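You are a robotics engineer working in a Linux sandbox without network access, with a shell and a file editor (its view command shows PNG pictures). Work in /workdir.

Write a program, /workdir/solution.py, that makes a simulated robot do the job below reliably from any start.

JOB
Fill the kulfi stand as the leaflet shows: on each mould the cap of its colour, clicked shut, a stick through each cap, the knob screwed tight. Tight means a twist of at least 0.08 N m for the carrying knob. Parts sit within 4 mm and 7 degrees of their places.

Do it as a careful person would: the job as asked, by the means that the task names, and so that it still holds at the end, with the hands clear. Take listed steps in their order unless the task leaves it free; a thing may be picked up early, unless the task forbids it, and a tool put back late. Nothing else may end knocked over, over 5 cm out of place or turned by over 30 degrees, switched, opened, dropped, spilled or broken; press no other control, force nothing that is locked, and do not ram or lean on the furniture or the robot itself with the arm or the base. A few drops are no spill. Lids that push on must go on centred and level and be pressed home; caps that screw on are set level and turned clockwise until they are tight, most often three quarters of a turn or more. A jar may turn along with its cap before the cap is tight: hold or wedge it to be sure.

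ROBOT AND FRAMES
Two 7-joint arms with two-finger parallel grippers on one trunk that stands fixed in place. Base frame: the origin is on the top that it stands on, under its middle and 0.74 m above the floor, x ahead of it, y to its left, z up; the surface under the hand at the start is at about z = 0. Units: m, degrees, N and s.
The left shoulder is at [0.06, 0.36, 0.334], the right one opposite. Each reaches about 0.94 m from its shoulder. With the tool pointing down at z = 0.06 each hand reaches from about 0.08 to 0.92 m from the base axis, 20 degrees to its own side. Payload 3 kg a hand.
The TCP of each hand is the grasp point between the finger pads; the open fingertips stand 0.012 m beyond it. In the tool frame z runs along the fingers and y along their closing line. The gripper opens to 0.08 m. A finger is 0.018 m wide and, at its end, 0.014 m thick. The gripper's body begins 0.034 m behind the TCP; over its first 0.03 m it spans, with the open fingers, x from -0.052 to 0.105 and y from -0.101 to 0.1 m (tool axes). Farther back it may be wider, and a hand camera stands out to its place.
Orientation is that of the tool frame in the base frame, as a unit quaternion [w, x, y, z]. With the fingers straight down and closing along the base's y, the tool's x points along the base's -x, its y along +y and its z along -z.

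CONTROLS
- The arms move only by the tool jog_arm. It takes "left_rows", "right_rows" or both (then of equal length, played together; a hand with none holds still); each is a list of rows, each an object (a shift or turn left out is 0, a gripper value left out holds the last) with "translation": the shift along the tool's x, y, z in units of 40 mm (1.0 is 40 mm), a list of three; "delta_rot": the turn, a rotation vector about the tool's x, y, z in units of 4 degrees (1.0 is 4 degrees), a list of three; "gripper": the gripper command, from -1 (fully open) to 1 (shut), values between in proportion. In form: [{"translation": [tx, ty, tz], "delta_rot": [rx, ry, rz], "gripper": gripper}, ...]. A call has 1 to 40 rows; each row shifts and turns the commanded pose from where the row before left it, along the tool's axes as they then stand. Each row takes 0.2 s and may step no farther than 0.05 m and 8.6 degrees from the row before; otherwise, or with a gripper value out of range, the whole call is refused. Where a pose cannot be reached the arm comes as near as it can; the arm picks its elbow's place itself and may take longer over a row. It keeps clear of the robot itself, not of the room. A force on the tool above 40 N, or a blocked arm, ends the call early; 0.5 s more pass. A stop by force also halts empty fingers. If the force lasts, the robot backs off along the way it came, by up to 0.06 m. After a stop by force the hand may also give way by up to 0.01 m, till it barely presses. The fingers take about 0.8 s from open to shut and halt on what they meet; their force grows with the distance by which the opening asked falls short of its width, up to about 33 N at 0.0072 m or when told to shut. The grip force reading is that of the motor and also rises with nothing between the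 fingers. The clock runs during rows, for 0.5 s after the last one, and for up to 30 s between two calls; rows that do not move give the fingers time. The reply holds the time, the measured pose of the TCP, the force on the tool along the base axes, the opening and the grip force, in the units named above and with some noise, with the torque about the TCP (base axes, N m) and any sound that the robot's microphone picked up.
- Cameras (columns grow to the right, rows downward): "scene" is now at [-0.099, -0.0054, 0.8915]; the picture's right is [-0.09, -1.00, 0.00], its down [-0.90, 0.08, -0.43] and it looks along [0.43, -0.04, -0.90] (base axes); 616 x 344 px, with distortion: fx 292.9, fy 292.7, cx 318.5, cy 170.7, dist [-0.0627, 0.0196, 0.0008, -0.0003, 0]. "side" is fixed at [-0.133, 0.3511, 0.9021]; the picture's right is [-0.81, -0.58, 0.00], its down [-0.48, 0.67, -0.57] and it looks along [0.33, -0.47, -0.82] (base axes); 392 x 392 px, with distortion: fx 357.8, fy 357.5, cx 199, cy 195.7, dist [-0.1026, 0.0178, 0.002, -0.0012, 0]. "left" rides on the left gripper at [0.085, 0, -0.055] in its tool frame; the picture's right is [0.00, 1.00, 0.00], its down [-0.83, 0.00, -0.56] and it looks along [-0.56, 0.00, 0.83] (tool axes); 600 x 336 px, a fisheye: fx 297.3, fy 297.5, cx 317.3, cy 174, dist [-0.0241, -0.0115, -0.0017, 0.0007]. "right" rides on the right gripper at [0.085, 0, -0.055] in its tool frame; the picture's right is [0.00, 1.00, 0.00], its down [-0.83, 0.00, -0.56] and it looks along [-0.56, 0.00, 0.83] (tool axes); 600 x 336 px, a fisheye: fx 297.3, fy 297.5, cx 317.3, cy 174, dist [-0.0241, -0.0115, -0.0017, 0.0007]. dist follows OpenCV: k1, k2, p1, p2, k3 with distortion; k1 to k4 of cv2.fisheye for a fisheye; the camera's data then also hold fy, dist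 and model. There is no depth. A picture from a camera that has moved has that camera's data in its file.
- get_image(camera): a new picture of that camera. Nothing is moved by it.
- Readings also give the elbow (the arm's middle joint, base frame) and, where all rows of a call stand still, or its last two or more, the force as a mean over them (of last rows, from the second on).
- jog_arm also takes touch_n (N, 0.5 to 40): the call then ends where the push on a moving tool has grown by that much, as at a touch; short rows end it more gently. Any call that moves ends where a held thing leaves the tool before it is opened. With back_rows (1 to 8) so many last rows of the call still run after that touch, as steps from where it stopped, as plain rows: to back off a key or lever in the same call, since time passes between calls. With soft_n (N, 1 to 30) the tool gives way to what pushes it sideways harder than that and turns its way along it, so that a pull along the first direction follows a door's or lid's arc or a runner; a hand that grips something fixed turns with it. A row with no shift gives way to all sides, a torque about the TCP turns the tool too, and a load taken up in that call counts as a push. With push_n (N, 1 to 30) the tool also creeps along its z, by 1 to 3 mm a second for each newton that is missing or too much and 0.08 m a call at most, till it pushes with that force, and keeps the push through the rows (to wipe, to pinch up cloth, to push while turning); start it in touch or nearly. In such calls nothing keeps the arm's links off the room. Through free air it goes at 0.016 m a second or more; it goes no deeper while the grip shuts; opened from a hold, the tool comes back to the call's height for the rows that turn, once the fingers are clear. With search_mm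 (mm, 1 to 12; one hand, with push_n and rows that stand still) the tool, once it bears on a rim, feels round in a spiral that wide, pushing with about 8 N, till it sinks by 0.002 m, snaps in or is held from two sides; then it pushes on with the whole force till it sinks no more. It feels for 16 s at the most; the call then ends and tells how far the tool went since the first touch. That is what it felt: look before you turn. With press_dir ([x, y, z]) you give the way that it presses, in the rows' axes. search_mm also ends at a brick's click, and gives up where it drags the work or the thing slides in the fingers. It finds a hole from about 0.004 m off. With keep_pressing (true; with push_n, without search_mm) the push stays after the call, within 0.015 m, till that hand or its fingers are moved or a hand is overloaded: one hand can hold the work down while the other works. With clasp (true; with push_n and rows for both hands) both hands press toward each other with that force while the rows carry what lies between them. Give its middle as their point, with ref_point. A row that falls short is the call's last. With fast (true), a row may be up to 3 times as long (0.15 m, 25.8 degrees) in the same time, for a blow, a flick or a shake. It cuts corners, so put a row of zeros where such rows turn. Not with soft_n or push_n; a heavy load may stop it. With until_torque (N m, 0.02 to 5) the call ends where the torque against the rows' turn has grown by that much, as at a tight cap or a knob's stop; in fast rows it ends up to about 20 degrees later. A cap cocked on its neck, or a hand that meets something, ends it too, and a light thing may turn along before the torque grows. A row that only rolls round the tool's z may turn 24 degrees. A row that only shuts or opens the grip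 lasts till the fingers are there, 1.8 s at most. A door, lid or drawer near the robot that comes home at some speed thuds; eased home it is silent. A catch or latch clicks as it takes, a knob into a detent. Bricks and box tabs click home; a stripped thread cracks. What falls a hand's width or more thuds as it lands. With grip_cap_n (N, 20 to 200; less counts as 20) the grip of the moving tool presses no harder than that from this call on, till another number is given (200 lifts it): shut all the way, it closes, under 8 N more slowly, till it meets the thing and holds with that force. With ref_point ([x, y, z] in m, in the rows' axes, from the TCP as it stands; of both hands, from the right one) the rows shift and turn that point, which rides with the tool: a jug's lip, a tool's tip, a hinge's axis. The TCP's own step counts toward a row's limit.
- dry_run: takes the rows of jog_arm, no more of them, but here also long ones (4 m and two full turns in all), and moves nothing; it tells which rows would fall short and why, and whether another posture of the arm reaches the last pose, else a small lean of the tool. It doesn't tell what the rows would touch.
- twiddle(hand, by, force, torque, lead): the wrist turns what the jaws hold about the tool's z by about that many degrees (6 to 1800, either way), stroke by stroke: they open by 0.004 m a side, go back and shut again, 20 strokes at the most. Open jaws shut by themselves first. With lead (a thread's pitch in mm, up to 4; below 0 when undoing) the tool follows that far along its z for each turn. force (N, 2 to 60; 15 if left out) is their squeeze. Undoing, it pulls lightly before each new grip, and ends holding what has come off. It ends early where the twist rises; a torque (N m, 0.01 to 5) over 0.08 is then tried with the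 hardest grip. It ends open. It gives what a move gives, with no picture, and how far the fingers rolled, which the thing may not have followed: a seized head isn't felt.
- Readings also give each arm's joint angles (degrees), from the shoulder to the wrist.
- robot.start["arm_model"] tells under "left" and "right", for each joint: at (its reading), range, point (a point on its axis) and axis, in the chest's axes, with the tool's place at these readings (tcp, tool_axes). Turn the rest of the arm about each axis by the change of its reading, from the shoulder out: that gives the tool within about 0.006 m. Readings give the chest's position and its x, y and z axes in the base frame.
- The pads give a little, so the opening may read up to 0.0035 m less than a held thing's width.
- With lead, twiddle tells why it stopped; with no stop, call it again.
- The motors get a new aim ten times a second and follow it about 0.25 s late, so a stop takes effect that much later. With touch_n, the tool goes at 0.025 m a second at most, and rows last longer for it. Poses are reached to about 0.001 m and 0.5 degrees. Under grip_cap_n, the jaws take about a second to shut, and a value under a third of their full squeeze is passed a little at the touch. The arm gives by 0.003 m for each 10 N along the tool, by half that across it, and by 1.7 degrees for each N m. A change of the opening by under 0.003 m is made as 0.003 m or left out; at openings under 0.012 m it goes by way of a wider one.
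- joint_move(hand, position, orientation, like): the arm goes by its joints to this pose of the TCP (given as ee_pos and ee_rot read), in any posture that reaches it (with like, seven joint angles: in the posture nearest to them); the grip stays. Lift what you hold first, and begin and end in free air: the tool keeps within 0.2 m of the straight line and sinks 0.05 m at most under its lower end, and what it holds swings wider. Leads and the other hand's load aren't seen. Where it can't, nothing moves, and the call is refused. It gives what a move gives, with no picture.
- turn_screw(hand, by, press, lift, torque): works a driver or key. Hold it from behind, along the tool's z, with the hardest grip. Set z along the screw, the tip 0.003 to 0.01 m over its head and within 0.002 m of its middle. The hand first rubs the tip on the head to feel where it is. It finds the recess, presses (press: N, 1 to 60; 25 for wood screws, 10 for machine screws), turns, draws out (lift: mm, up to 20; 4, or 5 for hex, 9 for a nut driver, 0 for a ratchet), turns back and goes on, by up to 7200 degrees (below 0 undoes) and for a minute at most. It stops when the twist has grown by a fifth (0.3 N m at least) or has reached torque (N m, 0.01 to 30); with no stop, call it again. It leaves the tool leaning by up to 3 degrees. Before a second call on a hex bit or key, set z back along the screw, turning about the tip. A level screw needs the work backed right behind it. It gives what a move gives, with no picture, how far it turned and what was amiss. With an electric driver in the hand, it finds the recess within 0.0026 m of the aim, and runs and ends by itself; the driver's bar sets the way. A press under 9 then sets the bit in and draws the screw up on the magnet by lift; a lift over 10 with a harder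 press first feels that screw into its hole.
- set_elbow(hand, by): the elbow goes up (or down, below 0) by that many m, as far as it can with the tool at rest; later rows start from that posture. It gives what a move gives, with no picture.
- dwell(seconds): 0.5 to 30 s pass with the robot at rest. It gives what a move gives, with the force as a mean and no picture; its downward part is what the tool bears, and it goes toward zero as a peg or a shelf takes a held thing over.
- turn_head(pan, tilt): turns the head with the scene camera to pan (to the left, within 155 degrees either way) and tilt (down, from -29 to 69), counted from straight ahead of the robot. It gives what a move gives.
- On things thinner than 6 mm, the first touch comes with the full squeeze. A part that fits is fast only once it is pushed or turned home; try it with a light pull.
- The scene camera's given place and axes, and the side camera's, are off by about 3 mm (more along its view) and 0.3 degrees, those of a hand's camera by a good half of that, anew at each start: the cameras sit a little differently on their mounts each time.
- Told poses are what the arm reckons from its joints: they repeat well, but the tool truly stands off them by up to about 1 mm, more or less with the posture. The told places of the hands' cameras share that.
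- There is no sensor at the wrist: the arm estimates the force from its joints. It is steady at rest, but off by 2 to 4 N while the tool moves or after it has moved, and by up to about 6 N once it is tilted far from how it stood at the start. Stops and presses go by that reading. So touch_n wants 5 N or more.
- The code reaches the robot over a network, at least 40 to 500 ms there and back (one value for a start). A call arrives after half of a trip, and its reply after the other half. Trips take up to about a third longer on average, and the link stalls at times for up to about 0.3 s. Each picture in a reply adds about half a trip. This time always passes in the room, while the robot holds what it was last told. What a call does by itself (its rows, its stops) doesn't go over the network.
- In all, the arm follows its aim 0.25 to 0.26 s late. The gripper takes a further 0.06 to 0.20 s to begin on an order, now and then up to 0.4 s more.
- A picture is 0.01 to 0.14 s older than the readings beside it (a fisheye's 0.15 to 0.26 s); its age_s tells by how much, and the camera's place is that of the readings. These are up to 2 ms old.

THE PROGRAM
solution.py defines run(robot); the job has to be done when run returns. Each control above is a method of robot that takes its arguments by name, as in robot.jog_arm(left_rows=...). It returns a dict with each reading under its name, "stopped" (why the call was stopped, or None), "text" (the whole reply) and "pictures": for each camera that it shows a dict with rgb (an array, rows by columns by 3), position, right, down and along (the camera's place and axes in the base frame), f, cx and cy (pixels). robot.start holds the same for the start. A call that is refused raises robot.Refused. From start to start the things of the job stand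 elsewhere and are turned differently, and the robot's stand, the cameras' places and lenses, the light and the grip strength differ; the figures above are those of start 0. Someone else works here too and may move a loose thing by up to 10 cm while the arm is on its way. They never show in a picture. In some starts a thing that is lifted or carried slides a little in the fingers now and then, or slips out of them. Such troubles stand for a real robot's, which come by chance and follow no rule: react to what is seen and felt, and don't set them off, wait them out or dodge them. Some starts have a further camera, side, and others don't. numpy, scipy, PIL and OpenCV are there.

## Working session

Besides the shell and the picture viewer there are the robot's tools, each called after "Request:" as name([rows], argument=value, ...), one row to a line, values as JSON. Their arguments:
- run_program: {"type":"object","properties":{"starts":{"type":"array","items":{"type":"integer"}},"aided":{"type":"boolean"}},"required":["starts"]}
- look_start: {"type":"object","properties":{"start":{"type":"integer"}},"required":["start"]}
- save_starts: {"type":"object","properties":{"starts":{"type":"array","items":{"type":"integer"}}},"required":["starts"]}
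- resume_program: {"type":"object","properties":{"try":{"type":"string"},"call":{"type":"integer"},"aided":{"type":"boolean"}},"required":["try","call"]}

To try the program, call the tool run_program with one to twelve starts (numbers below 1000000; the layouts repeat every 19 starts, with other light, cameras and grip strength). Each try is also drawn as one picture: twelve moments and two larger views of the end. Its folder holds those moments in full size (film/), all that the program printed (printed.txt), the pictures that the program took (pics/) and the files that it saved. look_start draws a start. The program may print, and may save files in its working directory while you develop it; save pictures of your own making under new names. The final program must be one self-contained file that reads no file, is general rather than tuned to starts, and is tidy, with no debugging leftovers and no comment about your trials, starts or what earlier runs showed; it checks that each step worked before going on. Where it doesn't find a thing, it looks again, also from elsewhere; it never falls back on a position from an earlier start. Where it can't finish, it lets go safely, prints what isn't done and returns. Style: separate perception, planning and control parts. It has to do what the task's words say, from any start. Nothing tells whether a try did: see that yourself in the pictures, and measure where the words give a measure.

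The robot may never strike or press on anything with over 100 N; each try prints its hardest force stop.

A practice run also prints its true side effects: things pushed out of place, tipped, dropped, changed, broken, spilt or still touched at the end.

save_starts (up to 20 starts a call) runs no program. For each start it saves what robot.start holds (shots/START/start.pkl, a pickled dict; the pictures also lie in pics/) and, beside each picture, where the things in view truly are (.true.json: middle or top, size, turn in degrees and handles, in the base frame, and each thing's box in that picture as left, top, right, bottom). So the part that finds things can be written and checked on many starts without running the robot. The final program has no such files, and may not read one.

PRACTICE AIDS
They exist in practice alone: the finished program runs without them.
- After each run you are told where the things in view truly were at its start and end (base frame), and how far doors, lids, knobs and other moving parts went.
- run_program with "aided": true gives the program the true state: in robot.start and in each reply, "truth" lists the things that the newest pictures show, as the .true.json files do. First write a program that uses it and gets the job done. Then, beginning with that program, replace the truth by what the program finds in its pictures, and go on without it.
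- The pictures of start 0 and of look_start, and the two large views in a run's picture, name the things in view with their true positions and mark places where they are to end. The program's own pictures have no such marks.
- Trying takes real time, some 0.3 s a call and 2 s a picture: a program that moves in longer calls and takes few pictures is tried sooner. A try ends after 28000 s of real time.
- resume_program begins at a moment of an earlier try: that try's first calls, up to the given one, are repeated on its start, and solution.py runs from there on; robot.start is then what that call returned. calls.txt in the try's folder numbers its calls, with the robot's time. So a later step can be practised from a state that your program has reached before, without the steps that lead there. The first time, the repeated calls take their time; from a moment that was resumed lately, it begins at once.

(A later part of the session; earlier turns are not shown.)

```bash
cd /workdir && sed -n 226,238p runs/056_start238/calls.txt; echo; tail -8 runs/059_start238/calls.txt; echo; python3 - <<'E'
import glob
for d in sorted(glob.glob('runs/056_*')):
    L=[l.split() for l in open(d+'/calls.txt')]
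    T=[float(l[1]) for l in L]; N=[l[3] for l in L]
    res=[]
    # a cap's end: get_image, then 10 or 11 jogs, then dwell
    i=0
    while i<len(L):
        j=i
        while j<len(L) and N[j]=='jog_arm': j+=1
        if j-i>=11 and j<len(L) and N[j]=='dwell' and N[i-1]=='get_image':
            res.append((i+1,[round(T[k]-T[k-1],1) for k in range(j-5,j)]))
        i=j+1
    print(d[-3:],res)
E
```

```text
226 379.1 s jog_arm
227 380.6 s jog_arm
228 381.6 s jog_arm
229 382.4 s jog_arm
230 383.8 s jog_arm
231 384.6 s jog_arm
232 386.4 s jog_arm
233 387.5 s jog_arm
234 388.9 s jog_arm
235 390.0 s dwell
236 390.1 s get_image
237 393.7 s jog_arm
238 396.2 s joint_move

226 379.1 s jog_arm
227 380.6 s jog_arm
228 381.6 s jog_arm
229 382.4 s jog_arm
230 383.8 s jog_arm
231 382.7 s jog_arm
232 384.5 s jog_arm
233 387.5 s jog_arm

224 [(219, [1.4, 2.1, 3.2, 1.7, 1.0]), (252, [1.5, 2.2, 3.3, 1.6, 1.0]), (289, [1.5, 2.3, 3.2, 1.8, 1.2]), (321, [1.7, 2.0, 3.3, 1.6, 1.1]), (356, [1.6, 2.2, 3.2, 1.7, 1.0])]
225 [(210, [1.4, 2.1, 3.0, 1.4, 0.8]), (242, [1.4, 2.1, 3.0, 1.5, 0.8]), (306, [1.3, 2.1, 3.0, 1.4, 0.8]), (343, [1.2, 1.9, 3.0, 1.4, 0.8]), (376, [1.4, 1.9, 3.0, 1.4, 0.8])]
226 [(210, [1.1, 2.2, 3.4, 1.7, 1.1]), (244, [1.7, 2.2, 3.3, 1.7, 1.1]), (276, [1.7, 2.2, 3.3, 1.7, 1.0]), (308, [1.8, 2.2, 3.3, 1.7, 1.1]), (340, [1.9, 2.2, 3.5, 1.7, 1.1])]
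227 [(197, [1.1, 1.9, 3.0, 1.3, 0.8]), (229, [1.3, 1.9, 3.0, 1.3, 0.8]), (261, [1.2, 1.7, 3.0, 1.4, 0.7]), (296, [1.2, 1.8, 3.0, 1.3, 0.8]), (331, [1.4, 1.9, 3.0, 1.3, 0.8])]
228 [(203, [1.1, 2.2, 3.3, 1.7, 1.2]), (236, [1.6, 2.3, 3.3, 1.7, 1.1]), (268, [1.6, 2.3, 3.3, 1.7, 1.1]), (304, [1.5, 2.4, 3.4, 1.7, 1.1]), (336, [1.5, 2.5, 3.3, 1.8, 1.1])]
229 [(203, [0.7, 1.8, 2.9, 1.4, 0.9]), (237, [1.1, 2.0, 2.9, 1.3, 0.8]), (271, [1.2, 2.0, 3.0, 1.4, 0.7]), (303, [1.1, 1.8, 3.0, 1.3, 0.8]), (336, [1.1, 2.0, 2.9, 1.4, 0.8])]
230 [(202, [1.2, 1.9, 3.0, 1.5, 0.8]), (236, [0.8, 2.0, 3.0, 1.4, 0.9]), (270, [0.8, 2.1, 3.1, 1.4, 0.9]), (303, [1.3, 1.8, 3.1, 1.4, 0.8]), (335, [0.9, 1.7, 3.0, 1.4, 0.9])]
231 [(200, [1.5, 2.4, 3.3, 1.9, 1.1]), (233, [1.7, 2.5, 3.3, 1.8, 1.2]), (270, [1.7, 2.2, 3.3, 1.7, 1.2]), (302, [1.5, 2.1, 3.3, 1.7, 1.1]), (334, [1.6, 2.2, 3.3, 1.8, 1.0])]
232 [(201, [1.3, 2.1, 3.0, 1.5, 0.7]), (234, [1.3, 2.1, 2.9, 1.4, 0.7]), (268, [1.3, 2.2, 2.9, 1.4, 0.7]), (303, [1.2, 2.1, 2.9, 1.5, 0.8]), (338, [1.2, 1.9, 3.0, 1.3, 0.9])]
233 [(210, [1.2, 2.0, 3.0, 1.5, 0.8]), (243, [1.2, 1.8, 3.0, 1.4, 0.7]), (275, [1.2, 2.1, 3.0, 1.4, 0.8]), (307, [1.2, 2.0, 3.0, 1.4, 0.8]), (343, [1.2, 1.9, 3.0, 1.4, 0.8])]
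235 [(209, [1.1, 2.0, 2.9, 1.6, 0.7]), (248, [1.2, 1.9, 2.9, 1.4, 0.7]), (281, [1.1, 2.1, 2.9, 1.4, 0.8]), (313, [1.3, 1.8, 3.0, 1.3, 0.8]), (345, [1.1, 1.9, 3.0, 1.3, 0.8])]
238 [(224, [1.4, 0.8, 1.8, 1.1, 1.4]), (260, [1.2, 2.0, 3.0, 1.4, 0.8]), (296, [1.2, 2.0, 3.0, 1.4, 0.8]), (328, [1.2, 1.8, 3.0, 1.4, 0.8]), (360, [1.2, 1.9, 3.0, 1.5, 0.8])]
```

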